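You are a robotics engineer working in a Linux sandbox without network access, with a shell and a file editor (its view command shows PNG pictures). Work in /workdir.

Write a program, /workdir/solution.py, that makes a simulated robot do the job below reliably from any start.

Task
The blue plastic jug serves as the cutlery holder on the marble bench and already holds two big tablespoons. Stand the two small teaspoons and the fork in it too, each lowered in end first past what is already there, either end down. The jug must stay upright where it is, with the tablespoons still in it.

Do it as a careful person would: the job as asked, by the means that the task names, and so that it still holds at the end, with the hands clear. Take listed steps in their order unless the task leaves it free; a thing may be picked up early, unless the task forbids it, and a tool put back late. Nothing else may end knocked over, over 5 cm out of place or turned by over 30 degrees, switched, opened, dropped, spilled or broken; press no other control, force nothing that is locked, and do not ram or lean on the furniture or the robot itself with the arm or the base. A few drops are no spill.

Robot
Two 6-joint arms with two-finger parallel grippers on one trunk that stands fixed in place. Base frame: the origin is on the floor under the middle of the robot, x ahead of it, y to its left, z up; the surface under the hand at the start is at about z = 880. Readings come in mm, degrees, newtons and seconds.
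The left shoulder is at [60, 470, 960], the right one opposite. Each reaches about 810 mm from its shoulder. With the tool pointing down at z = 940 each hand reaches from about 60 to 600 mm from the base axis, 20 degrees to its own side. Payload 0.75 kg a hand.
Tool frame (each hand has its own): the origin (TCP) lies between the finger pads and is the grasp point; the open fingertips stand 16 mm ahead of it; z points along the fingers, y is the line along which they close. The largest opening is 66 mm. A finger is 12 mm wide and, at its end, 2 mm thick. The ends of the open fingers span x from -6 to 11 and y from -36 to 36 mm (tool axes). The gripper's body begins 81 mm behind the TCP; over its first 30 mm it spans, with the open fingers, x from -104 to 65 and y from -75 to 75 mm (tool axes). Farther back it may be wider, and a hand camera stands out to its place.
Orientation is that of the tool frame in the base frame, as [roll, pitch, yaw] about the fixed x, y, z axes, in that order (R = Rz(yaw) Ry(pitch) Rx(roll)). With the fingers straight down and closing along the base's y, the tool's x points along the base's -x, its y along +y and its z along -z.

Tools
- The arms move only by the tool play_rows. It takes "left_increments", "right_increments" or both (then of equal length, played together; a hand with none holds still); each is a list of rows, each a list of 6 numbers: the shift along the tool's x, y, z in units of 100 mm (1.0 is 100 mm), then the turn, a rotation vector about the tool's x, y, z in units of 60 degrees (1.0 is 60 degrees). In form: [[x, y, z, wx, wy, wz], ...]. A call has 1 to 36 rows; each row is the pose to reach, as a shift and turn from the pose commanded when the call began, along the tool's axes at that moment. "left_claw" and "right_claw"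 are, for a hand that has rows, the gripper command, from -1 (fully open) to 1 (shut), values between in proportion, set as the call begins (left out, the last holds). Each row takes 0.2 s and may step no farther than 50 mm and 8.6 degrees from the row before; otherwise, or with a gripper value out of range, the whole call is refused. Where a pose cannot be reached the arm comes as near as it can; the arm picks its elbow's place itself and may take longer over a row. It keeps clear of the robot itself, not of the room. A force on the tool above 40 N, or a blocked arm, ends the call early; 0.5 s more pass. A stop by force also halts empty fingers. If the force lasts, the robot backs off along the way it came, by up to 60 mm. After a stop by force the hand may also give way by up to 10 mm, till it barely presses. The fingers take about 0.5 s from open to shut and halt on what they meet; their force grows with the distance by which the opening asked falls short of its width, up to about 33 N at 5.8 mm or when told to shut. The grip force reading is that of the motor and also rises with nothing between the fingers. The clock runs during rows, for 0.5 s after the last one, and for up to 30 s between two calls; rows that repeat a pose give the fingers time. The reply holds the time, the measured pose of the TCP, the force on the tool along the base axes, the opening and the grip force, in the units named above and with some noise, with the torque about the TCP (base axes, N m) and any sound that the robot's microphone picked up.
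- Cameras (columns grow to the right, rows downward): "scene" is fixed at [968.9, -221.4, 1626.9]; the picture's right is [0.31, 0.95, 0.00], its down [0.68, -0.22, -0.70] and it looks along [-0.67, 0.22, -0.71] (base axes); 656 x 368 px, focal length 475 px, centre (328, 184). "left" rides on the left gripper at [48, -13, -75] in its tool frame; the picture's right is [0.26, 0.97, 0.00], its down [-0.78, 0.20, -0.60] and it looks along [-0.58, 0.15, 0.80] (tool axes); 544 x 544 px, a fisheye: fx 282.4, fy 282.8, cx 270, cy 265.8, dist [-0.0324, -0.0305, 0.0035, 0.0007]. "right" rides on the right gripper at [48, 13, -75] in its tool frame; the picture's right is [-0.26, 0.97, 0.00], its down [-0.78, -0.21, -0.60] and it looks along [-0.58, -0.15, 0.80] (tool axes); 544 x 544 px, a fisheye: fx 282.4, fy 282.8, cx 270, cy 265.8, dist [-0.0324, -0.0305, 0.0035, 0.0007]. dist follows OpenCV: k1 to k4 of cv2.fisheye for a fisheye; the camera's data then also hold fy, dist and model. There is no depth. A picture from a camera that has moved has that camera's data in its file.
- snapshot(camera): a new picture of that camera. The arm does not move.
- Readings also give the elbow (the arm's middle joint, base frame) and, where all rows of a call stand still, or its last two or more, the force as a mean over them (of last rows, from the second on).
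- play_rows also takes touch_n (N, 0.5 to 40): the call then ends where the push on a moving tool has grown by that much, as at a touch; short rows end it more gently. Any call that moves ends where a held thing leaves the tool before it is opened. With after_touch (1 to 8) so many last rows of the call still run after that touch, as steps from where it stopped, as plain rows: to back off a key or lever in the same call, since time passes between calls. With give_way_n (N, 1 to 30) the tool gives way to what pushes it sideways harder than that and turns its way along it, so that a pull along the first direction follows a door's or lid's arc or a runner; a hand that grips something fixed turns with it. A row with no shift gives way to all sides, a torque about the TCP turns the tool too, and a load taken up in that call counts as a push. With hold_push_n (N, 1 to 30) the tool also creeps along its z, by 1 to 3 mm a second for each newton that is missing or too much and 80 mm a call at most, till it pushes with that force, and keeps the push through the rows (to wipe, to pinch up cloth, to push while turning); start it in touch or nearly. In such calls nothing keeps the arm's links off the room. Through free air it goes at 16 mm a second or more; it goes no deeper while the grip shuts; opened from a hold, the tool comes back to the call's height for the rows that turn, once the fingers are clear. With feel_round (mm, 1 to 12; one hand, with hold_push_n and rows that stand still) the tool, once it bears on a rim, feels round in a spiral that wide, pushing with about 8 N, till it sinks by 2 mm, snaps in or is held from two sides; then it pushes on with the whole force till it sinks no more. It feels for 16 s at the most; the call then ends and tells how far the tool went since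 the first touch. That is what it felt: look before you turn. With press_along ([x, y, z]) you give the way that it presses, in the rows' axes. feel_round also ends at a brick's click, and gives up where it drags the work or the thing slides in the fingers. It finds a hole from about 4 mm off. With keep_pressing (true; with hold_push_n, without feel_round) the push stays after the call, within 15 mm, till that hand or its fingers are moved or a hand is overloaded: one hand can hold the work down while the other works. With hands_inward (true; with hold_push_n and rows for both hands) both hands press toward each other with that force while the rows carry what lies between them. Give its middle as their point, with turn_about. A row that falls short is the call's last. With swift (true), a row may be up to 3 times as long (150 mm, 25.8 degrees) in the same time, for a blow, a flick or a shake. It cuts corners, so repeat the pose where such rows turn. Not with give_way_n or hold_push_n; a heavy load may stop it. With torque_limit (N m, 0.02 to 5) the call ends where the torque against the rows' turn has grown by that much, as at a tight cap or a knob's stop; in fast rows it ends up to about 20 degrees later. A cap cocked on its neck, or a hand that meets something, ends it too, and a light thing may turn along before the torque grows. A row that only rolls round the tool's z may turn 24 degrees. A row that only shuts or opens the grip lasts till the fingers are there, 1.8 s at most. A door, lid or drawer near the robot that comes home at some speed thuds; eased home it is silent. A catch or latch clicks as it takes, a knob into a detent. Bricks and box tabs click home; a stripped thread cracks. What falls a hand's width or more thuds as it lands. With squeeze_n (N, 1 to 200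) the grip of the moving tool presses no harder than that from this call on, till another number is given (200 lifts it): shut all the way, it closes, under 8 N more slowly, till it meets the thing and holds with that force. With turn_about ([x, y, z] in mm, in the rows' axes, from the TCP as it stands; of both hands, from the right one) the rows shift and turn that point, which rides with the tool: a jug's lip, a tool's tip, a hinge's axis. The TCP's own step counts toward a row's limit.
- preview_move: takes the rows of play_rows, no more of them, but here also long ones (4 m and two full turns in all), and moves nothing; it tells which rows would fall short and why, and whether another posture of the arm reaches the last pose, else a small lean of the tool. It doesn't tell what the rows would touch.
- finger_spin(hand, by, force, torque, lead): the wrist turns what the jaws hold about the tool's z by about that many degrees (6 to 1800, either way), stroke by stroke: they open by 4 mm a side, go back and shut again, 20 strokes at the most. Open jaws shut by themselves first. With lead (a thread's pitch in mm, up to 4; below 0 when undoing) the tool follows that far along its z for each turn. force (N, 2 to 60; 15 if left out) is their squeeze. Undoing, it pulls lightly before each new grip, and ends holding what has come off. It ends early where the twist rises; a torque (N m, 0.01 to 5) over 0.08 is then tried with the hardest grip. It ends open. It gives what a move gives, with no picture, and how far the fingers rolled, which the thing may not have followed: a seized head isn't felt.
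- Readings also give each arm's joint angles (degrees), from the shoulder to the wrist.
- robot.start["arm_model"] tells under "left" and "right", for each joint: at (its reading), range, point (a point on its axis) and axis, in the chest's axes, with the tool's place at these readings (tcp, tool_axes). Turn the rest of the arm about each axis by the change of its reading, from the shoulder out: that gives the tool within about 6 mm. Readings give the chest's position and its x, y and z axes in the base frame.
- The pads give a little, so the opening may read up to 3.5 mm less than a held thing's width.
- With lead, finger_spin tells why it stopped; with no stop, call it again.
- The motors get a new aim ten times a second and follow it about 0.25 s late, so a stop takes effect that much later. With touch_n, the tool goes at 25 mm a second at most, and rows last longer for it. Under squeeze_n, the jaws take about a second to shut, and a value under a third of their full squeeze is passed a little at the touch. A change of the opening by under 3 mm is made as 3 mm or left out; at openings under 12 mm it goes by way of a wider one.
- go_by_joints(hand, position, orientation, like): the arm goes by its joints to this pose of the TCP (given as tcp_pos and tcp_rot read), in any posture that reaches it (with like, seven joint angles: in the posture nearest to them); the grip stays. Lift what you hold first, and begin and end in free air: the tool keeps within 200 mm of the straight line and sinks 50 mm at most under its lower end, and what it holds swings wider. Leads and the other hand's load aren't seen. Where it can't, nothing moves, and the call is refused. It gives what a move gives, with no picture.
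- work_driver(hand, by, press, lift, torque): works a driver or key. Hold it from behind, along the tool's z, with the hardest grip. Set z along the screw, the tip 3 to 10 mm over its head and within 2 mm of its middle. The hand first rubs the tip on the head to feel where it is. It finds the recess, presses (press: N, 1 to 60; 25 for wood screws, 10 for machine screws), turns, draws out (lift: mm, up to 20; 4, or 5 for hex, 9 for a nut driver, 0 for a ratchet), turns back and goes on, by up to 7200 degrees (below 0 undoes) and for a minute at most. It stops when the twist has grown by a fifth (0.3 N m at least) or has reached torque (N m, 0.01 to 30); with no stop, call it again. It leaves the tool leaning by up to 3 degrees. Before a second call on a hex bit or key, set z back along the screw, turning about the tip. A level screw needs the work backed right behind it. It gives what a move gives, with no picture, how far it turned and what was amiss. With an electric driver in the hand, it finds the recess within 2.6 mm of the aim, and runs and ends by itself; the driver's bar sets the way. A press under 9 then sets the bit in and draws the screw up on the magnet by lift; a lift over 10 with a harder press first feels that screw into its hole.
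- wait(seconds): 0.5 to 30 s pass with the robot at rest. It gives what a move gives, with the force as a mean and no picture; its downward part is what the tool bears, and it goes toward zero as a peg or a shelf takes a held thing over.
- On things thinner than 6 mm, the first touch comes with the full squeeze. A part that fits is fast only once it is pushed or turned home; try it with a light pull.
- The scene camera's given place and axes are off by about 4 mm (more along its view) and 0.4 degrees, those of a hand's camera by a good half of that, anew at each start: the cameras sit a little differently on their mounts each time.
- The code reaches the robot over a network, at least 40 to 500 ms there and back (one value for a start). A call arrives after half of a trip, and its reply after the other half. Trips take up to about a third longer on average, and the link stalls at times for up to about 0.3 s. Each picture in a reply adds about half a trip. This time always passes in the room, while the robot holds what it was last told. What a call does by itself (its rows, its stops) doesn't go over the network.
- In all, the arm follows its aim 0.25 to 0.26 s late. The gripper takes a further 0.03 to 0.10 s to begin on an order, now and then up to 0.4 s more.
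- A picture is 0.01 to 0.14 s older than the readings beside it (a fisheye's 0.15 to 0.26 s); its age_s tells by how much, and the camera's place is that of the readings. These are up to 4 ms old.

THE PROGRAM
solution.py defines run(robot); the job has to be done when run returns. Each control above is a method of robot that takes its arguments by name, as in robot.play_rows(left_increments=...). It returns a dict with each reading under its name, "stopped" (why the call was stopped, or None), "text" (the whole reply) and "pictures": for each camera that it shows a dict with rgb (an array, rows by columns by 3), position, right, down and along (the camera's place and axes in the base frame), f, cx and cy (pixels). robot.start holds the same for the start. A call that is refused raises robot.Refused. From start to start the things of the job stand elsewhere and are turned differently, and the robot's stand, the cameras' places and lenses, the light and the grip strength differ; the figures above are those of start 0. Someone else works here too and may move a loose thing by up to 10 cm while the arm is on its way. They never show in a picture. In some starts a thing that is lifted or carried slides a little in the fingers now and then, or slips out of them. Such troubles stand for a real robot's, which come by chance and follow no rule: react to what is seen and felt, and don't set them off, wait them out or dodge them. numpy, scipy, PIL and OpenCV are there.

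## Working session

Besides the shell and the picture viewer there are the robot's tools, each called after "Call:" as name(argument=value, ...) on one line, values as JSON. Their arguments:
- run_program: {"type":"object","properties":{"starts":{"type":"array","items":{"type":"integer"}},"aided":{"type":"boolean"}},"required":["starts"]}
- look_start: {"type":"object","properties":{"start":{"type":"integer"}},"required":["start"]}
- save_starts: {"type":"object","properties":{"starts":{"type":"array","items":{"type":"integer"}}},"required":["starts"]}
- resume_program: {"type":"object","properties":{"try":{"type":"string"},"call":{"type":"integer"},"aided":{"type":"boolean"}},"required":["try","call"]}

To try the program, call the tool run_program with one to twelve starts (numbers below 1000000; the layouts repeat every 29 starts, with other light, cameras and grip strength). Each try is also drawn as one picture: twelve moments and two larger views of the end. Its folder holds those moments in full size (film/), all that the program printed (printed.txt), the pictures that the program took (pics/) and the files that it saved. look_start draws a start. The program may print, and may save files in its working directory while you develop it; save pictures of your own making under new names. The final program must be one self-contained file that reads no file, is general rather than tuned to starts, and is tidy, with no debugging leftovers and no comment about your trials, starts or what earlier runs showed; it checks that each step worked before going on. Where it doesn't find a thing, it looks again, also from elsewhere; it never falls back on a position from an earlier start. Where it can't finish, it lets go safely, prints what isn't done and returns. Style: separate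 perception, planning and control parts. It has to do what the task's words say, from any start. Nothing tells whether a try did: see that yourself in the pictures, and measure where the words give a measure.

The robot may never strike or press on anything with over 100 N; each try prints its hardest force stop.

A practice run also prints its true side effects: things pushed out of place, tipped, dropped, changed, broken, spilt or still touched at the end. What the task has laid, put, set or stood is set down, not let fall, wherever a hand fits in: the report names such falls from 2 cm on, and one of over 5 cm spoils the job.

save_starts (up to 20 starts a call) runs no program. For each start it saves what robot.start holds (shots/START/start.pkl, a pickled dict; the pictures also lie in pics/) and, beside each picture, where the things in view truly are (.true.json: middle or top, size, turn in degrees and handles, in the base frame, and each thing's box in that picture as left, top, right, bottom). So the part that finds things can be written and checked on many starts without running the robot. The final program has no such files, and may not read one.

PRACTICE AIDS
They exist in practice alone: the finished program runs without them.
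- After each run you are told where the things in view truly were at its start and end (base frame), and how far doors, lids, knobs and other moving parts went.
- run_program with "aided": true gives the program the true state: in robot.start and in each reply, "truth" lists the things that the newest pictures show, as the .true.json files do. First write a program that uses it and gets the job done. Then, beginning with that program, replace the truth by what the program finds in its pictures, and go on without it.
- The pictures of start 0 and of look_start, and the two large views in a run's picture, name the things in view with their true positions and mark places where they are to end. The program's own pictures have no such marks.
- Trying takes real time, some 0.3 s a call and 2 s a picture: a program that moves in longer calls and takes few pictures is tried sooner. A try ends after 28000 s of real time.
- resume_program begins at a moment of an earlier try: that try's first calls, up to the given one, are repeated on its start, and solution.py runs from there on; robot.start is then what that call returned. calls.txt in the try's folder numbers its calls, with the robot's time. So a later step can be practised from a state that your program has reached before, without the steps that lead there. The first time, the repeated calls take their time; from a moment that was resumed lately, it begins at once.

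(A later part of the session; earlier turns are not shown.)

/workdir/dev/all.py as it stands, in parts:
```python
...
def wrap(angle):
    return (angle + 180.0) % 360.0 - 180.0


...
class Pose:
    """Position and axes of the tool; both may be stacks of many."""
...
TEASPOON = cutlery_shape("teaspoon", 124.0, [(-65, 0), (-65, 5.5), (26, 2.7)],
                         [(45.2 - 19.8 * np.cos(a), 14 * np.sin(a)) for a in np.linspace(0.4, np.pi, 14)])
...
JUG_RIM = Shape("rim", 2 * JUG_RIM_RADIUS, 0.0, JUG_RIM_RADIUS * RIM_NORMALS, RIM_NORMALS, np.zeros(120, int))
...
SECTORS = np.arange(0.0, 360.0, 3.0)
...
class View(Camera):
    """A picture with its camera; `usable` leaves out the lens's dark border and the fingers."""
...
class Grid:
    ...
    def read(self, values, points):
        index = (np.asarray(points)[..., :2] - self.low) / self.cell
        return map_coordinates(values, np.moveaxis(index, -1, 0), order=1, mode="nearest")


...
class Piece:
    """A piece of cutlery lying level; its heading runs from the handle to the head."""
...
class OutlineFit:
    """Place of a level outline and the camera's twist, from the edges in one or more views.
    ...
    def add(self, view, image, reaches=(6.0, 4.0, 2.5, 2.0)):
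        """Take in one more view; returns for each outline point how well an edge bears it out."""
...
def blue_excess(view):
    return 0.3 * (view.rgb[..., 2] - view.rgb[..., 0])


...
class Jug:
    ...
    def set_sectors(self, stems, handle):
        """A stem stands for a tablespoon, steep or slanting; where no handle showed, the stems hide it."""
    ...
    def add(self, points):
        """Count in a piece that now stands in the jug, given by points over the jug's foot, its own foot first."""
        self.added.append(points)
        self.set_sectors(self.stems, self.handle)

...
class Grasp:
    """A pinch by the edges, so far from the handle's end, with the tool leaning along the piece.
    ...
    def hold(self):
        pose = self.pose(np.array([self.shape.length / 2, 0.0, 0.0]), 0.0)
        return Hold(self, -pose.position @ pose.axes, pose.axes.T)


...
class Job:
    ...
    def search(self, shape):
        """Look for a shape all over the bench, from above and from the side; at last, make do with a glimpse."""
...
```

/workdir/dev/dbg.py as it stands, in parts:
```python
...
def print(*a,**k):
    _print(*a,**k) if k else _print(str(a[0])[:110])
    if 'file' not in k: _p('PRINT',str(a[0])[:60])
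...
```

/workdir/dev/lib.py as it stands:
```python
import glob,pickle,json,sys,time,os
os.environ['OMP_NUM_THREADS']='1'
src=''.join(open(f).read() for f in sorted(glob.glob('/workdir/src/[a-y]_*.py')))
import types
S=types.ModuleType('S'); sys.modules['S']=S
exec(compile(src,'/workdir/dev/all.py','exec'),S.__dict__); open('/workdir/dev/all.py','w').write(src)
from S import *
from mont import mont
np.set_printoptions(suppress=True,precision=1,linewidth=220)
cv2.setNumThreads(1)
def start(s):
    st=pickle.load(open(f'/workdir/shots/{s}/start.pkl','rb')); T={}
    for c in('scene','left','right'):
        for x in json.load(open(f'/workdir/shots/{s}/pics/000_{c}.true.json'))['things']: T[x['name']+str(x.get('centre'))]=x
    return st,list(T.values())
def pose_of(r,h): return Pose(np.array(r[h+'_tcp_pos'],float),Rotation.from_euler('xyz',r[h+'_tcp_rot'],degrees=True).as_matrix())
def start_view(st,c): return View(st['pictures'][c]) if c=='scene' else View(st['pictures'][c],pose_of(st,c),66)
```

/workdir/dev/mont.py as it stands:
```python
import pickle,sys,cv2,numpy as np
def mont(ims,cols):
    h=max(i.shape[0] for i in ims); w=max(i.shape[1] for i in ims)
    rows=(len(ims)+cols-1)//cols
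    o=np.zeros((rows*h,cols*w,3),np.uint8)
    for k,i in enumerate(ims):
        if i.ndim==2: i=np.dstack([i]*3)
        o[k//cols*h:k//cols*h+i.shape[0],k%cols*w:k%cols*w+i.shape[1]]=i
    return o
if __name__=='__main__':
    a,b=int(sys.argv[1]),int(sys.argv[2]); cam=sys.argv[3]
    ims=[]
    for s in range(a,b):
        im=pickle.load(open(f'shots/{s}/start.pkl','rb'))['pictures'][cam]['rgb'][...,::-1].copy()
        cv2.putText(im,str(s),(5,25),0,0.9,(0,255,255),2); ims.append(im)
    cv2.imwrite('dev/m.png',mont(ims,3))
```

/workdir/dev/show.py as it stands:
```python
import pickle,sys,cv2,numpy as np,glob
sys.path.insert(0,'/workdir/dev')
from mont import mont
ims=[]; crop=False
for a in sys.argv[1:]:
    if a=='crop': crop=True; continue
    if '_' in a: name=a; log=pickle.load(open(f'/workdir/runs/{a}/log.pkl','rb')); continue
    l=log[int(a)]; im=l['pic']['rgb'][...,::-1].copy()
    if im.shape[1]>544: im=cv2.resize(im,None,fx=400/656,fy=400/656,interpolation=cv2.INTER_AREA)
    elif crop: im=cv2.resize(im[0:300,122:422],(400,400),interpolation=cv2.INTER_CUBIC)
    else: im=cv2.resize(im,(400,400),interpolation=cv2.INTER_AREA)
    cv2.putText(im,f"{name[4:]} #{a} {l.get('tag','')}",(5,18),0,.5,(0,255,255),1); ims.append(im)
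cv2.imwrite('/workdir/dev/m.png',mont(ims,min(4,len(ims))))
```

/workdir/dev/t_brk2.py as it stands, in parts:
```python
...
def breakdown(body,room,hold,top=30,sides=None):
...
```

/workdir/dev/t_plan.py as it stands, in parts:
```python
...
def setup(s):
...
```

View /workdir/runs/047_start174/film.png

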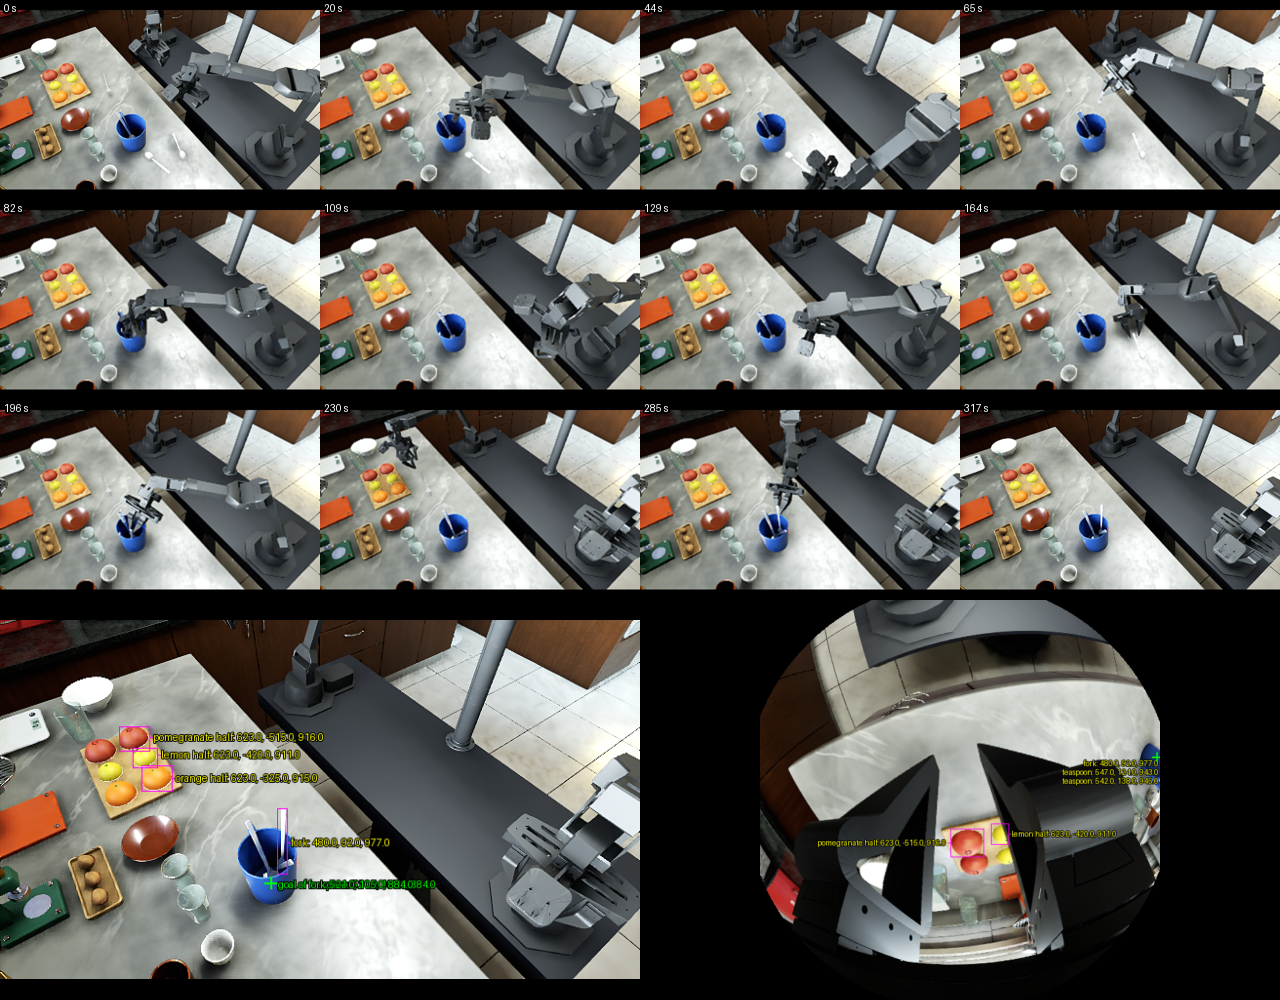

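```bash
cd /workdir/dev; cat t_brk2.py; cat t_tb.py; ls; python3 show.py 047_start174 31 32 33 34 35 36
```

```text
from t_plan import *
def breakdown(body,room,hold,top=30,sides=None):
    jug=room.jug; o=placing_options(body.kinematics,jug,hold); o=o[np.isfinite(o.cost)]
    empty,piece=replace(body,opening=RELEASE_OPENING,hold=None),hold.balls()
    poses=[o.pose(hold,jug.foot,a) for a in CHECKED_HEIGHTS]
    JJ=np.stack([body.kinematics.solve(p) for p in poses],1); poses=poses[:-1]
    J=np.stack([body.kinematics.solve(p) for p in (*poses,way_out(poses[0])[0])],1); hand,radii=empty.balls(J)
    load=np.stack([p.place(piece[:,:3]) for p in poses],1); G=[];C=[]
    for dist,M in((jug.wall_distance,WALL_MARGINS),(jug.cutlery_distance,CUTLERY_MARGINS)):
        g=(dist(hand)-radii).min(axis=1)
        for part,(w,a,b) in zip((g[:,:FINGERTIP_BALLS],g[:,FINGERTIP_BALLS:],dist(load).min(axis=1)-piece[:,3]),M):
            G.append(part.min(1)); C.append(w*shortfall(np.maximum(G[-1],b),a,b)+80*shortfall(G[-1],b,b-6))
    cl=4*shortfall(empty.clearance(J[:,0],room.clutter_distance),20,-20)
    G=np.array(G).T; tot=o.cost+np.sum(C,0)+cl
    spin=wrap(heading_of((o.axes@hold.axes)[:,:,1])-o.side-270)
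    for s in np.unique(o.side):
        if sides and s not in sides: continue
        k=np.flatnonzero(o.side==s); k=k[tot[k].argmin()]
        if tot[k]<top: print(f' s{s:.0f} tot{tot[k]:.1f} pre{o.cost[k]:.1f} clut{cl[k]:.1f} r{np.hypot(*o.foot[k][:2]):.0f}+{45*np.linalg.norm(o.slope[k]):.0f} spin{spin[k]:.0f} wall',G[k,:3].round().astype(int),'cut',G[k,3:].round().astype(int),'E',JJ[k,:,2].min().round(),'slack',body.kinematics.slack(JJ[k]).min().round(),'swing',np.linalg.norm(o.swing[k]).round())
if __name__=='__main__':
    room,B,y=setup(13)
    for fe in (68,50):
      for lean in (48.,37.):
        g=Grasp(FORK,fe,lean); print(fe,g.lean); breakdown(B['left'],room,g.hold(),sides=range(60,240,20))
import sys,re,glob,math
for d in sorted(sum((glob.glob(f'/workdir/runs/{a}_*') for a in sys.argv[1:]),[])):
    try: L=open(d+'/trace.txt').read().replace('[ ','[').split('\n')
    except: continue
    blocks=[]; prev=False; pl=[]; last=None
    for l in L:
        m=re.search(r'in jug (\w+) r(\d+) side(\d+) z(\d+) \[(\d+)\.0, (\d+)',l)
        if m:
            if not prev: blocks.append([]); pl.append(last); last=None
            blocks[-1].append((m[1],*map(int,m.groups()[1:])))
        prev=bool(m)
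        if 'placed' in l and not prev and last is None:
            f=[float(x) for x in re.search(r'placed \[([^\]]*)\]',l)[1].split()]
            last=(math.hypot(*f[:2]),float(re.search(r'side (\S+)',l)[1]),float(re.search(r' c(\S+)',l)[1]))
        if 'plan_move' in l: last=None
    if not blocks: continue
    xy=lambda b:(b[1]*math.cos(math.radians(b[2])),b[1]*math.sin(math.radians(b[2])))
    T=lambda B:[b for b in B if b[0]=='tablespoon']
    def mv(A,B):
        A,B=T(A),T(B)
        if len(A)<2 or len(B)<2: return [-1]
        return min(([round(math.dist(xy(a),xy(b))) for a,b in zip(A,P)] for P in (B,B[::-1])),key=sum)
    s0=[b[2] for b in T(blocks[0]) if b[3]>968]
    if not s0: continue
    out=[]
    for A,B,p in zip(blocks,blocks[1:],pl[1:]):
        out.append((f'r{p[0]:.0f} s{(p[1]-s0[0]+180)%360-180:4.0f} c{p[2]:4.1f}' if p else '-')+f' m{max(mv(A,B)):2d}')
    n=int(d.split('start')[1]); print(d[14:17],f'{n:3d} L{n%29:2d}',' | '.join(out),'| tot',max(mv(blocks[0],blocks[-1])))
all.py
arm0.py
base.py
build.sh
cam.py
dbg.py
e1.py
e2.py
e3.py
e4.py
e5.py
e6.py
e7.py
e8.py
inject.py
kin.py
lib.py
m.png
m1.png
m2.png
m4.png
m6.png
mk_rel.py
mont.py
o1.txt
o2.txt
pics.py
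score.pkl
score2.pkl
show.py
sub.py
sum.py
t_all.py
t_body.py
t_brk.py
t_brk2.py
t_cal.py
t_desc.py
t_find.py
t_floor.py
t_force.py
t_g.py
t_gap.py
t_gl1.py
t_gl2.py
t_gl3.py
t_gl4.py
t_gl5.py
t_held.py
t_jug.py
t_jug2.py
t_land.py
t_lean.py
t_mask.py
t_mask2.py
t_mask3.py
t_moved.py
t_nadir.py
t_nadir2.py
t_occ.py
t_occ2.py
t_occ3.py
t_occ4.py
t_occ5.py
t_one.py
t_over.py
t_over2.py
t_pair.py
t_parts.py
t_piv.py
t_plan.py
t_plan2.py
t_plan3.py
t_plan4.py
t_rect.py
t_rel.py
t_score.py
t_score2.py
t_score3.py
t_sides.py
t_sides2.py
t_state.py
t_stem1.py
t_stem2.py
t_stem3.py
t_stem4.py
t_steps.py
t_tail.py
t_tail2.py
t_tail3.py
t_tb.py
t_tb2.py
t_td.py
t_track.py
t_x.py
t_yaw.py
tr.sh
wave.sh
x1.py
x2.py
```

View /workdir/dev/m.png

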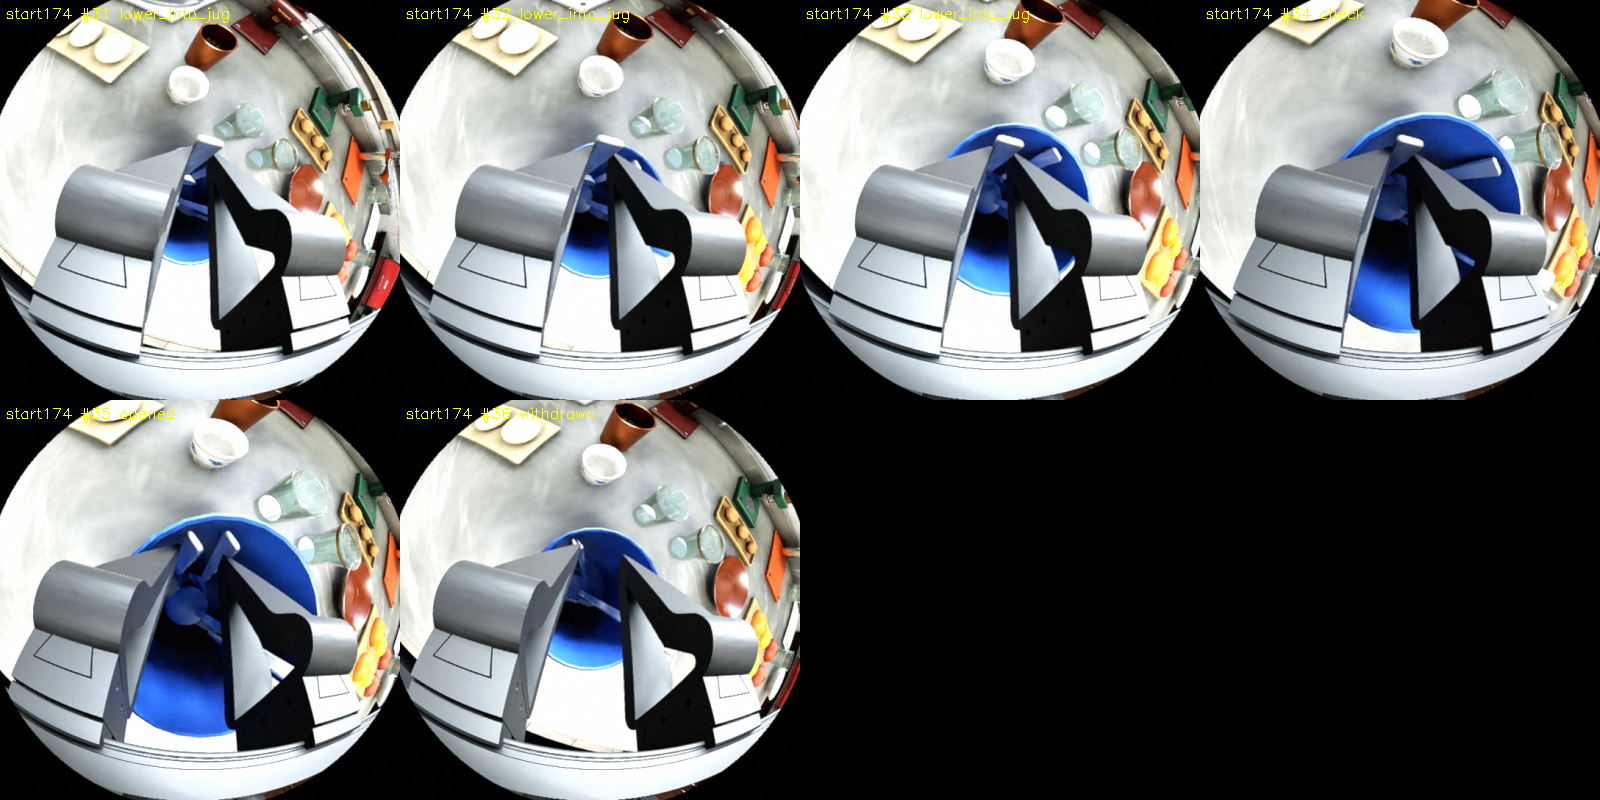

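```bash
cd /workdir/dev; cat t_gap.py; cat t_body.py | head -40; ls ../runs/047_start174/film | head -20
```

```text
from t_plan import *
room,B,y=setup(1); jug=room.jug
d=wrap(SECTORS-246); jug.set_sectors((d>=-12)&(d<=3),abs(wrap(SECTORS-227))<3)
for shape in (TEASPOON,FORK):
  hold=end_grasps(shape)[0].hold(); piece=hold.balls()
  for radius,drift,lean,c in STANCES[shape.name]:
    out=[]
    for rel in (-110,-90,-75,-60,45,55,64,75,85,100,130,180):
        side=246.+rel; best=[]
        for spin in (-25,0,25):
            axes=turn(toward(side+90)*lean)@rot_z(side+spin+180)@rot_y(90)@hold.axes.T
            p=Placing(toward(side)*radius+JUG_FLOOR*UP,toward(side)*drift/DRIFT_HEIGHT,axes,np.zeros(3),side,0)
            best.append(min((jug.cutlery_distance(p.pose(hold,jug.foot,a).place(piece[:,:3]))-3).min() for a in CHECKED_HEIGHTS[:-1]))
        out.append(f'{rel}:'+'/'.join(f'{b:.0f}' for b in best))
    print(shape.name[0],radius,drift,' '.join(out))
from lib import *
L=pickle.load(open('/workdir/runs/015_start0/log.pkl','rb'))
l=L[0]; cam=Camera(l['pic']); im=l['pic']['rgb'][...,::-1].copy(); P=Pose(*l['left'])
print((cam.position-P.position)@P.axes)
x,z=np.meshgrid(np.arange(-130,110,.25),np.arange(-200,50,.25))
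pts=P.place(np.c_[x.ravel(),0*x.ravel(),z.ravel()]); px=cam.project(pts).reshape(x.shape+(2,)).astype(np.float32)
o=cv2.remap(im,px[...,0],px[...,1],cv2.INTER_CUBIC); o=(255*(o/255.)**.6).astype(np.uint8)
for X in range(-120,110,20):
    for Z in range(-200,50,20):
        cv2.circle(o,((X+130)*4,(Z+200)*4),2,(0,0,255) if X and Z else (0,255,0),-1)
cv2.imwrite('m.png',o)
00_0s.png
01_20s.png
02_44s.png
03_65s.png
04_82s.png
05_109s.png
06_129s.png
07_164s.png
08_196s.png
09_230s.png
10_285s.png
11_317s.png
```

```bash
cd /workdir/dev; cat > t_near.py <<'E'
from lib import *
import re
def spoon_line(t,jug):
    c=np.array(t['centre'],float); zf,zt=t['foot_top_z']; d=c-jug; u=d[:2]/np.hypot(*d[:2])
    return c,u
for run in sys.argv[1:]:
  for d in sorted(glob.glob(f'/workdir/runs/{run}*')):
    log=pickle.load(open(d+'/log.pkl','rb')); n=int(d.split('start')[1]); st,_=start(n%29)
    T=log[1]['truth']; tabs=[t for t in T if t['name']=='tablespoon']; J=[t for t in T if t['name']=='jug']
    print(d,[(t['centre'],t['yaw'],t['tilt'],t['foot_top_z'],t.get('size')) for t in tabs],J and J[0]['top'])
E
python3 t_near.py 047_start174; python3 - <<'E'
import pickle
L=pickle.load(open('/workdir/runs/047_start174/log.pkl','rb'))
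for i in (1,33,34,35,36):
    print(i,L[i]['pose'][0],L[i]['pose'][1].round(2).tolist(),[t for t in L[i]['truth'] if t['name'] in('tablespoon','jug')])
E
```

```text
/workdir/runs/047_start174 [([542.0, 72.0, 964.0], -167.0, 117, [884.0, 1045.0], [39.0, 176.0, 7.0]), ([533.0, 58.0, 971.0], -98.0, 95, [880.0, 1061.0], [39.0, 176.0, 7.0])] [529.0, 99.0, 884.0]
1 [ 498.4  163.8 1097.7] [[-0.53, -0.81, 0.27], [-0.85, 0.47, -0.26], [0.08, -0.36, -0.93]] [{'name': 'jug', 'top': [529.0, 99.0, 884.0], 'size': [71.0, 71.0], 'yaw': -88.0}, {'name': 'tablespoon', 'centre': [542.0, 72.0, 964.0], 'size': [39.0, 176.0, 7.0], 'yaw': -167.0, 'tilt': 117, 'foot_top_z': [884.0, 1045.0]}, {'name': 'tablespoon', 'centre': [533.0, 58.0, 971.0], 'size': [39.0, 176.0, 7.0], 'yaw': -98.0, 'tilt': 95, 'foot_top_z': [880.0, 1061.0]}]
33 [ 532.5  129.4 1038.8] [[0.74, 0.34, 0.58], [0.33, -0.94, 0.13], [0.59, 0.09, -0.8]] [{'name': 'jug', 'top': [529.0, 99.0, 884.0], 'size': [71.0, 71.0], 'yaw': -88.0}, {'name': 'tablespoon', 'centre': [538.0, 73.0, 963.0], 'size': [39.0, 176.0, 7.0], 'yaw': -159.0, 'tilt': 118, 'foot_top_z': [882.0, 1044.0]}, {'name': 'tablespoon', 'centre': [533.0, 58.0, 971.0], 'size': [39.0, 176.0, 7.0], 'yaw': -98.0, 'tilt': 95, 'foot_top_z': [880.0, 1061.0]}]
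34 [ 535.1  130.5 1000.9] [[0.75, 0.33, 0.57], [0.34, -0.94, 0.1], [0.56, 0.12, -0.82]] [{'name': 'jug', 'top': [525.0, 99.0, 884.0], 'size': [71.0, 71.0], 'yaw': -93.0}, {'name': 'tablespoon', 'centre': [531.0, 74.0, 964.0], 'size': [39.0, 176.0, 7.0], 'yaw': 168.0, 'tilt': 115, 'foot_top_z': [881.0, 1047.0]}, {'name': 'tablespoon', 'centre': [524.0, 59.0, 971.0], 'size': [39.0, 176.0, 7.0], 'yaw': -82.0, 'tilt': 90, 'foot_top_z': [881.0, 1061.0]}]
35 [ 535.5  131.3 1001.5] [[0.75, 0.33, 0.57], [0.34, -0.94, 0.1], [0.56, 0.12, -0.82]] [{'name': 'jug', 'top': [522.0, 101.0, 886.0], 'size': [71.0, 71.0], 'yaw': -96.0}, {'name': 'tablespoon', 'centre': [523.0, 76.0, 966.0], 'size': [39.0, 176.0, 7.0], 'yaw': 173.0, 'tilt': 116, 'foot_top_z': [885.0, 1047.0]}, {'name': 'tablespoon', 'centre': [517.0, 81.0, 974.0], 'size': [39.0, 176.0, 7.0], 'yaw': -82.0, 'tilt': 89, 'foot_top_z': [885.0, 1063.0]}]
36 [ 526.3  130.3 1072.7] [[0.75, 0.34, 0.56], [0.34, -0.93, 0.1], [0.56, 0.12, -0.82]] [{'name': 'jug', 'top': [521.0, 105.0, 884.0], 'size': [71.0, 71.0], 'yaw': -95.0}, {'name': 'tablespoon', 'centre': [510.0, 122.0, 962.0], 'size': [39.0, 176.0, 7.0], 'yaw': -80.0, 'tilt': 90, 'foot_top_z': [876.0, 1048.0]}, {'name': 'tablespoon', 'centre': [523.0, 79.0, 963.0], 'size': [39.0, 176.0, 7.0], 'yaw': 171.0, 'tilt': 118, 'foot_top_z': [882.0, 1043.0]}]
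```

```bash
cd /workdir/dev; cat > t_brk3.py <<'E'
from t_brk2 import *
room,B,y=setup(int(sys.argv[1]))
d=wrap(SECTORS-y); room.jug.set_sectors((d>-4)&(d<22),abs(d)<4)
print(room.jug.foot,y)
for h in B:
  for lean in (48.,37.):
    g=Grasp(TEASPOON,19.,lean); print(h,g.lean); breakdown(B[h],room,g.hold(),top=25)
E
python3 t_brk3.py 0; cat t_desc.py | head -50; grep -n "SPREAD" ../src/*.py
```

```text
[530.2 102.2 880. ] -88.0
left 48.0
from lib import *
ims=[]
for r in sys.argv[1:]:
    L=pickle.load(open(f'/workdir/runs/{r}/log.pkl','rb'))
    idx=[i for i,l in enumerate(L) if l['tag'] in('lower_into_jug','stand_in_jug')]
    groups=[]; 
    for i in idx:
        if groups and i-groups[-1][-1]<3: groups[-1].append(i)
        else: groups.append([i])
    for g in groups:
        if len(g)<4: continue
        V=[View(L[i]['pic'],Pose(*L[i]['pose']),L[i]['width']) for i in g]
        J=[x['top'] for l in L[:g[0]+1] for x in l['truth'] or [] if x['name']=='jug']
        J=np.r_[J[-1][:2],1010.] if J else np.r_[L[g[-1]]['pose'][0][:2],1010.]
        rim=fit_rim(V[0],J,60)
        if rim is None: continue
        fit=OutlineFit(rim.piece,DESCENT_SPREAD); out=f'{r[2:]} #{g[0]} look {rim.centre-J}'
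        for v in V[1:]:
            s=fit.add(v,blue_excess(v),(24.,12.,6.,3.,2.)); out+=f' | {fit.centre-J} {fit.twist[:2]} {np.nansum(s):.0f}/{np.isfinite(s).sum()}'
        # true direction of the piece against the twisted model
        l=L[g[-1]+1]
        if 'grasp' in l:
            n,fe,le,sp,ro=l['grasp']; h=Grasp(TEASPOON if n=='teaspoon' else FORK,fe,le,sp,ro).hold(); A=turn(fit.twist)@l['pose'][1]@h.axes
            c=l['pose'][0]; t=min([t for t in l['truth'] if t['name']==n],key=lambda t:np.linalg.norm(np.array(t['centre'])-c+[0,0,40]),default=None)
            if t: out+=f" {n[0]} dtilt {t['tilt']-np.degrees(np.arccos(A[2,2])):.1f}"
        print(out)
../src/b_see.py:8:HAND_SPREAD = (40, 40, 7, 20, 3, 3, 3)
../src/b_see.py:9:SCENE_SPREAD = (40, 40, 4, 20, 0.01, 0.01, 0.01)
../src/b_see.py:10:DESCENT_SPREAD = (8, 8, 7, 0.01, 2.5, 2.5, 0.7)
../src/b_see.py:11:RIM_SPREAD = (40, 40, 6, 0.01, 0.7, 0.7, 0.7)
../src/b_see.py:55:        self.spread = HAND_SPREAD if self.on_hand else SCENE_SPREAD
../src/b_see.py:255:            fit = OutlineFit(guess, HAND_SPREAD, twist)
../src/c_see2.py:37:        fit = OutlineFit(guess, RIM_SPREAD)
../src/p_job.py:206:        fit = OutlineFit(rim, DESCENT_SPREAD)Traceback (most recent call last):
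  File "/workdir/dev/t_brk3.py", line 7, in <module>
    g=Grasp(TEASPOON,19.,lean); print(h,g.lean); breakdown(B[h],room,g.hold(),top=25)
                                                 ~~~~~~~~~^^^^^^^^^^^^^^^^^^^^^^^^^^^
  File "/workdir/dev/t_brk2.py", line 7, in breakdown
    J=np.stack([body.kinematics.solve(p) for p in (*poses,way_out(poses[0])[0])],1); hand,radii=empty.balls(J)
    raise ValueError('all input arrays must have the same shape')
ValueError: all input arrays must have the same shape
```

```bash
cd /workdir/dev; sed -i 's/way_out(poses\[0\])\[0\])/way_out(poses[0]))/; s/r{np.hypot(\*o.foot\[k\]\[:2\]):.0f}+{45\*np.linalg.norm(o.slope\[k\]):.0f}/r{np.hypot(*o.foot[k][:2]):.0f}+{45*np.linalg.norm(o.slope[k]):.0f}{"D" if o.foot[k][2]>5 else ""}/' t_brk2.py; python3 t_brk3.py 0; sed -n 75,261p ../src/b_see.py | grep -n "class OutlineFit" -A75
```

```text
[530.2 102.2 880. ] -88.0
left 48.0
 s20 tot7.3 pre2.3 clut0.0 r21+4 spin-12 wall [ 8  6 12] cut [22 13 -2] E 40.0 slack 21.0 swing 16.0
 s40 tot10.8 pre6.0 clut0.0 r21+6D spin-25 wall [ 7  9 13] cut [35 24 -3] E 42.0 slack 23.0 swing 16.0
 s60 tot15.7 pre5.6 clut0.0 r21+6D spin-40 wall [ 5  1 11] cut [42 29 -2] E 49.0 slack 30.0 swing 16.0
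 s70 tot16.0 pre6.7 clut0.0 r21+6D spin-40 wall [ 5  1 11] cut [42 21 -1] E 41.0 slack 22.0 swing 16.0
 s210 tot22.0 pre9.4 clut0.0 r21+6D spin40 wall [ 5  1 11] cut [24 35 -5] E 36.0 slack 17.0 swing 16.0
 s220 tot21.2 pre8.5 clut0.0 r21+6D spin40 wall [ 5  1 11] cut [19 34 -5] E 46.0 slack 27.0 swing 16.0
left 37.0
 s0 tot9.2 pre1.8 clut0.0 r21+0 spin0 wall [7 6 8] cut [12 11 -5] E 54.0 slack 35.0 swing 16.0
 s30 tot11.3 pre5.4 clut0.0 r21+0D spin-12 wall [6 5 9] cut [28 12 -2] E 44.0 slack 25.0 swing 16.0
 s340 tot14.7 pre7.7 clut0.0 r21+6D spin0 wall [12  8 15] cut [13 17 -5] E 65.0 slack 26.0 swing 16.0
 s350 tot11.2 pre3.4 clut0.0 r21+0 spin0 wall [7 6 8] cut [10 11 -5] E 60.0 slack 37.0 swing 16.0
right 48.0
right 37.0
40:class OutlineFit:
41-    """Place of a level outline and the camera's twist, from the edges in one or more views.
42-
43-    The views of one fit are taken with the hand in much the same posture, so they share the twist.
44-    The state is position (3), heading and twist (3).
45-    """
46-
47-    def __init__(self, guess, spread, twist=(0.0, 0.0, 0.0)):
48-        self.shape = guess.shape
49-        self.state = np.r_[guess.centre, guess.heading, twist]
50-        self.prior, self.spread = np.r_[self.state[:4], 0.0, 0.0, 0.0], np.array(spread, float)
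51-        self.matches = []
52-
53-    centre = property(lambda self: self.state[:3].copy())
54-    heading = property(lambda self: self.state[3])
55-    twist = property(lambda self: self.state[4:].copy())
56-    piece = property(lambda self: Piece(self.shape, self.centre, self.heading))
57-
58-    @staticmethod
59-    def pixels(view, state, points):
60-        return view.project(state[:3] + points @ rot_z(state[3]).T, state[4:])
61-
62-    def add(self, view, image, reaches=(6.0, 4.0, 2.5, 2.0)):
63-        """Take in one more view; returns for each outline point how well an edge bears it out."""
64-        image = cv2.GaussianBlur(image, (0, 0), 0.7)
65-        self.matches.append(None)
66-        for reach in reaches:
67-            self.matches[-1] = self._match(view, image, reach)[0]
68-            self.state = least_squares(self._misfit, self.state, x_scale=self.spread, max_nfev=12).x
69-        return self._match(view, image, 2.0)[1]
70-
71-    def _match(self, view, image, reach):
72-        points, normals = self.shape.points, self.shape.normals
73-        at = self.pixels(view, self.state, points)
74-        tangent = self.pixels(view, self.state, points + 0.1 * np.cross(UP, normals)) - at
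75-        tangent /= np.linalg.norm(tangent, axis=1, keepdims=True)
76-        across = tangent[:, ::-1] * [-1, 1]
77-        steps = np.arange(-reach - 0.5, reach + 0.75, 0.25)
78-        probe = at[:, None] + steps[:, None] * across[:, None]
79-        profile, shown = view.sample(image, probe), view.shows(probe)
80-        slope = np.maximum(profile[:, :-4] - profile[:, 4:], 0) * (shown[:, :-4] & shown[:, 4:])
81-        steps = steps[2:-2]
82-        best = np.argmax(slope * np.exp(-0.5 * (steps / reach) ** 2), axis=1)
83-        contrast = slope[np.arange(len(best)), best]
84-        edge = at + steps[best, None] * across
85-        askew = np.diff(view.sample(image, edge[:, None] + [[-0.5], [0.5]] * tangent[:, None]))[:, 0]
86-        strength = contrast ** 2 / (contrast ** 2 + 4 * askew ** 2 + EDGE_CONTRAST ** 2)
87-        seen = shown.mean(axis=1) > 0.4
88-        support = np.where(shown.all(axis=1), strength * np.exp(-0.5 * (steps[best] / 1.0) ** 2), np.nan)
89-        return (view, points[seen], edge[seen], across[seen], strength[seen]), support
90-
91-    def _misfit(self, state):
92-        misfit = [(state - self.prior) / self.spread]
93-        for view, points, edge, across, strength in self.matches:
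94-            gap = np.sum((self.pixels(view, state, points) - edge) * across, axis=1)
95-            misfit.append(0.7 * np.sqrt(strength) * gap / (1 + gap ** 2) ** 0.25)
96-        return np.concatenate(misfit)
97-
98-
99-def edge_field(view, image, grid, twist=None):
100-    """Edges of an image laid on the grid, as the two parts of a gradient that is cut to unit length."""
101-    pixels = view.project(grid.points, twist)
102-    top = cv2.GaussianBlur(view.sample(image, pixels), (0, 0), 0.6)
103-    valid = cv2.erode(view.shows(pixels).astype(np.uint8), np.ones((3, 3), np.uint8))
104-    dx, dy = np.gradient(top)
105-    weight = valid / np.sqrt(dx ** 2 + dy ** 2 + (1.5 * EDGE_CONTRAST) ** 2)
106-    return [cv2.GaussianBlur(part * weight, (0, 0), 0.5) for part in (dx, dy)]
107-
108-
109-def outline_kernels(shape, heading, cell):
110-    points = shape.points @ rot_z(heading).T / cell
111-    inward = -shape.normals @ rot_z(heading).T
112-    half = np.ceil(np.abs(points[:, :2]).max(axis=0)).astype(int) + 1
113-    corner = np.floor(points[:, :2]).astype(int)
114-    kernels = np.zeros((2, *(2 * half + 1)), np.float32)
115-    for step in product((0, 1), repeat=2):
```

```bash
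cd /workdir/dev; cat > t_rimz.py <<'E'
import sys,re,glob,numpy as np
np.set_printoptions(suppress=True,precision=1,linewidth=200)
R=[]
for a in sys.argv[1:]:
  for d in sorted(glob.glob(f'/workdir/runs/{a}_*')):
    try: L=open(d+'/trace.txt').read().split('\n')
    except: continue
    rims=[]; sight=None
    num=lambda s:[float(x) for x in re.findall(r'-?\d+\.?\d*',s)]
    for i,l in enumerate(L):
        if 'fit_rim' in l and 'array' in l: sight=num(l.split('array')[1])[:3]
        if ' rim #' in l: rims.append(num(l.split('[',2)[2])[:6])
        if 'touch_down err' in l and len(rims)>=4:
            err=num(l.split('err')[1])[:3]; h=next((k for k in L[i:i+3] if 'held #' in k),None); p=next((k for k in L[i:i+6] if 'placed' in k),None)
            if h and p and 'None' not in h and 'jug []' not in h:
                tm=num(h.split('true-model')[1])[:3]; foot=num(h.split('dtilt')[1])[1]; jug=num(h.split('jug')[1])[:2]; m=num(h.split(' model')[1])[:3]
                if abs(tm[2])<20:
                    kind='f' if m[2]>965 else 'D' if re.search(r'drift\d+D',p) else 't'
                    want=np.r_[jug,1010]-tm
                    R.append([sight[2]-want[2],rims[-1][2]-want[2],1010-want[2],*(np.array(rims[-1][:2])-want[:2])])
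                    print(d[14:],kind,'sight',round(R[-1][0]),'fit',[round(r[2]-want[2]) for r in rims[-4:]],'fixed',round(R[-1][2]),'err',err[2],'foot',foot-884,'xy',np.array(R[-1][3:]))
            rims=[]
R=np.array(R); print(len(R),R.mean(0),R.std(0))
E
python3 t_rimz.py 041 042 043 044 045 046 047
```

```text
041_start176 t sight 0 fit [0, 3, 2, 2] fixed 1 err 2.4 foot 0.0 xy [-0.5 -0.9]
041_start176 f sight 1 fit [-5, -3, -1, -1] fixed 2 err 2.3 foot 0.0 xy [ 3.4 -0.9]
042_start174 t sight 4 fit [-3, -1, -2, 1] fixed 6 err 1.0 foot 1.0 xy [-3.6  1.9]
042_start174 f sight 4 fit [-4, -2, -1, 1] fixed 6 err 10.1 foot 12.0 xy [-2.4 -0.8]
042_start175 D sight -10 fit [-12, -8, -5, -4] fixed 2 err 6.6 foot 11.0 xy [-0.6  3.2]
042_start175 t sight -11 fit [-14, -7, -6, -5] fixed 0 err 5.6 foot 0.0 xy [1.4 3.9]
042_start175 f sight 1 fit [2, 1, 1, 7] fixed 10 err -6.1 foot 5.0 xy [ 0.7 -0.8]
042_start178 t sight -2 fit [-7, -8, -1, -2] fixed -3 err 2.4 foot -1.0 xy [-5.2 -0.5]
042_start178 f sight 3 fit [3, -1, -2, -1] fixed 11 err 3.9 foot 1.0 xy [-2.7 -0.2]
042_start185 t sight -6 fit [-10, -8, -1, -1] fixed -2 err 1.4 foot 0.0 xy [-4.8 -1.5]
042_start185 D sight -8 fit [-12, -10, -7, -4] fixed -4 err 5.3 foot 4.0 xy [-3.   0.1]
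042_start188 D sight -7 fit [-6, -6, -5, -4] fixed -7 err -0.6 foot 6.0 xy [-1.2  0.5]
042_start188 t sight -12 fit [-9, -9, -8, -7] fixed -6 err 7.8 foot 0.0 xy [ 1.1 -1.5]
042_start188 f sight -5 fit [-3, -4, -1, 0] fixed 3 err 6.1 foot 5.0 xy [0.2 0. ]
042_start197 f sight -4 fit [-5, -4, -4, -4] fixed 1 err 4.2 foot 2.0 xy [-0.6 -1.6]
042_start199 f sight -5 fit [-6, -6, -5, -2] fixed 4 err 2.4 foot -1.0 xy [ 1.2 -2.6]
043_start174 t sight 0 fit [-5, 2, -3, -3] fixed 2 err 19.7 foot 9.0 xy [-7.   2.3]
043_start174 t sight 2 fit [-4, -2, 1, 1] fixed 3 err -0.4 foot 0.0 xy [-3.6  0.6]
043_start174 f sight 4 fit [-2, 0, -10, -7] fixed 5 err 8.3 foot 5.0 xy [2.5 0.9]
044_start187 t sight -4 fit [-8, -4, -4, -4] fixed -5 err 4.7 foot 0.0 xy [-2.6 -5.3]
045_start100 D sight 1 fit [-1, -2, 1, 1] fixed 4 err 5.3 foot 9.0 xy [-1.4 -2.4]
045_start100 f sight -2 fit [-3, 1, 3, 4] fixed 3 err 1.9 foot 7.0 xy [11.3  6.3]
045_start101 t sight -5 fit [-5, -4, -3, -2] fixed 8 err 4.0 foot 0.0 xy [-2.2  1. ]
045_start101 f sight -1 fit [0, -2, 0, 0] fixed 9 err 7.5 foot 8.0 xy [-1.5 -0.4]
045_start174 t sight 4 fit [-3, 0, -2, 1] fixed 6 err 1.7 foot 5.0 xy [-4.4  2.3]
045_start174 t sight 5 fit [0, 0, 4, 3] fixed 7 err -3.2 foot 0.0 xy [-3.4 -1.8]
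045_start175 t sight -12 fit [-10, -8, -5, -4] fixed 0 err 4.3 foot 1.0 xy [0.1 3.4]
045_start175 t sight -6 fit [-6, -2, -2, -2] fixed 0 err 2.5 foot 0.0 xy [4.6 2.1]
045_start175 f sight -1 fit [2, 6, 6, 6] fixed 5 err -6.3 foot 1.0 xy [4.  1.8]
045_start185 D sight -9 fit [-14, -6, -5, -4] fixed -5 err 5.0 foot -1.0 xy [-4.  -0.8]
045_start185 t sight -5 fit [-8, -4, 1, 0] fixed -1 err -0.3 foot 0.0 xy [-2.2 -0.1]
045_start197 t sight -3 fit [-1, -1, -1, -2] fixed -1 err 2.9 foot 0.0 xy [-2.2 -0.1]
046_start175 t sight -7 fit [-7, -9, 0, 0] fixed 4 err 12.5 foot 7.0 xy [0.5 2.4]
046_start175 f sight -2 fit [-1, 0, 1, 1] fixed 5 err -1.7 foot 0.0 xy [11.   5.6]
047_start141 D sight -8 fit [-7, -2, 6, 6] fixed 6 err -4.8 foot 13.0 xy [-2.9 -2. ]
047_start141 t sight -6 fit [-4, -4, -2, -1] fixed 7 err 4.9 foot 4.0 xy [ 1.4 -1.9]
047_start141 t sight -2 fit [-3, 1, 2, 2] fixed 15 err -1.8 foot 0.0 xy [ 1.  -4.4]
047_start174 t sight 4 fit [5, 2, 3, 2] fixed 5 err -0.8 foot -1.0 xy [-3.7 -0.9]
047_start174 D sight -1 fit [-6, -4, -10, -10] fixed 0 err 7.0 foot 4.0 xy [-0.1  1.3]
047_start185 t sight -6 fit [-4, -8, -4, -3] fixed -3 err 3.4 foot -2.0 xy [-5.   0.3]
047_start185 t sight -5 fit [-3, -2, -1, 0] fixed -1 err 0.2 foot 0.0 xy [-3.4 -3. ]
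047_start187 f sight -1 fit [-1, -1, -5, -4] fixed 6 err 5.2 foot 0.0 xy [-1.3 -2.5]
42 [-2.9 -1.1  2.6 -0.7  0.1] [4.7 3.5 4.8 3.7 2.4]
```

```bash
cd /workdir/dev; cat > t_rimz2.py <<'E'
from lib import *
import re
num=lambda s:[float(x) for x in re.findall(r'-?\d+\.?\d*',s)]
R=[]
VAR=[(None,7),(1010,7),(1008,4),(1008,2.5),(1008,1.5)]
for a in sys.argv[1:]:
  for d in sorted(glob.glob(f'/workdir/runs/{a}_*')):
    L=open(d+'/trace.txt').read().split('\n'); log=None
    rims=[]; sight=None
    for i,l in enumerate(L):
        if 'fit_rim' in l and 'array' in l: sight=num(l.split('array')[1])[:3]
        if ' rim #' in l: rims.append(int(re.search(r'#(\d+)',l)[1]))
        if 'touch_down err' in l and len(rims)>=4:
            h=next((k for k in L[i:i+3] if 'held #' in k),None)
            if h and 'None' not in h and 'jug []' not in h:
                tm=num(h.split('true-model')[1])[:3]; jug=num(h.split('jug')[1])[:2]
                if abs(tm[2])<20:
                    log=log or pickle.load(open(d+'/log.pkl','rb'))
                    want=np.r_[jug,1010]-tm; V=[View(log[k]['pic'],Pose(*log[k]['pose']),log[k]['width']) for k in rims[-4:]]; row=[]
                    for z,sp in VAR:
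                        fit=OutlineFit(Piece(JUG_RIM,np.r_[sight[:2],z or sight[2]],0.),(8,8,sp,0.01,2.5,2.5,0.7))
                        for v in V: fit.add(v,blue_excess(v),(24.,12.,6.,3.,2.))
                        row.append(fit.centre-want)
                    R.append(row)
            rims=[]
R=np.array(R); print(len(R))
for k,v in enumerate(VAR): print(v,R[:,k].mean(0),R[:,k].std(0),'min z',np.sort(R[:,k,2])[:4],'max',np.sort(R[:,k,2])[-3:])
E
timeout 570 python3 t_rimz2.py 041 042 043 044 045 046 047
```

```text
42
(None, 7) [-0.7  0.1 -1.1] [3.7 2.4 3.5] min z [-10.4  -7.3  -7.2  -5.2] max [5.9 6.1 6.6]
(1010, 7) [-0.8  0.1 -1. ] [3.7 2.4 3.5] min z [-10.4  -7.2  -7.   -5. ] max [6.  6.3 6.9]
(1008, 4) [-0.7  0.2 -0.8] [3.7 2.4 3.4] min z [-10.3  -7.2  -6.2  -5. ] max [6.  6.2 6.9]
(1008, 2.5) [-0.7  0.1 -0.7] [3.7 2.5 3.4] min z [-9.7 -7.2 -4.8 -4.7] max [5.8 6.1 7.1]
(1008, 1.5) [-0.8  0.1 -0.4] [3.7 2.6 3.6] min z [-8.1 -7.6 -7.2 -4.6] max [5.9 6.7 7.2]
```

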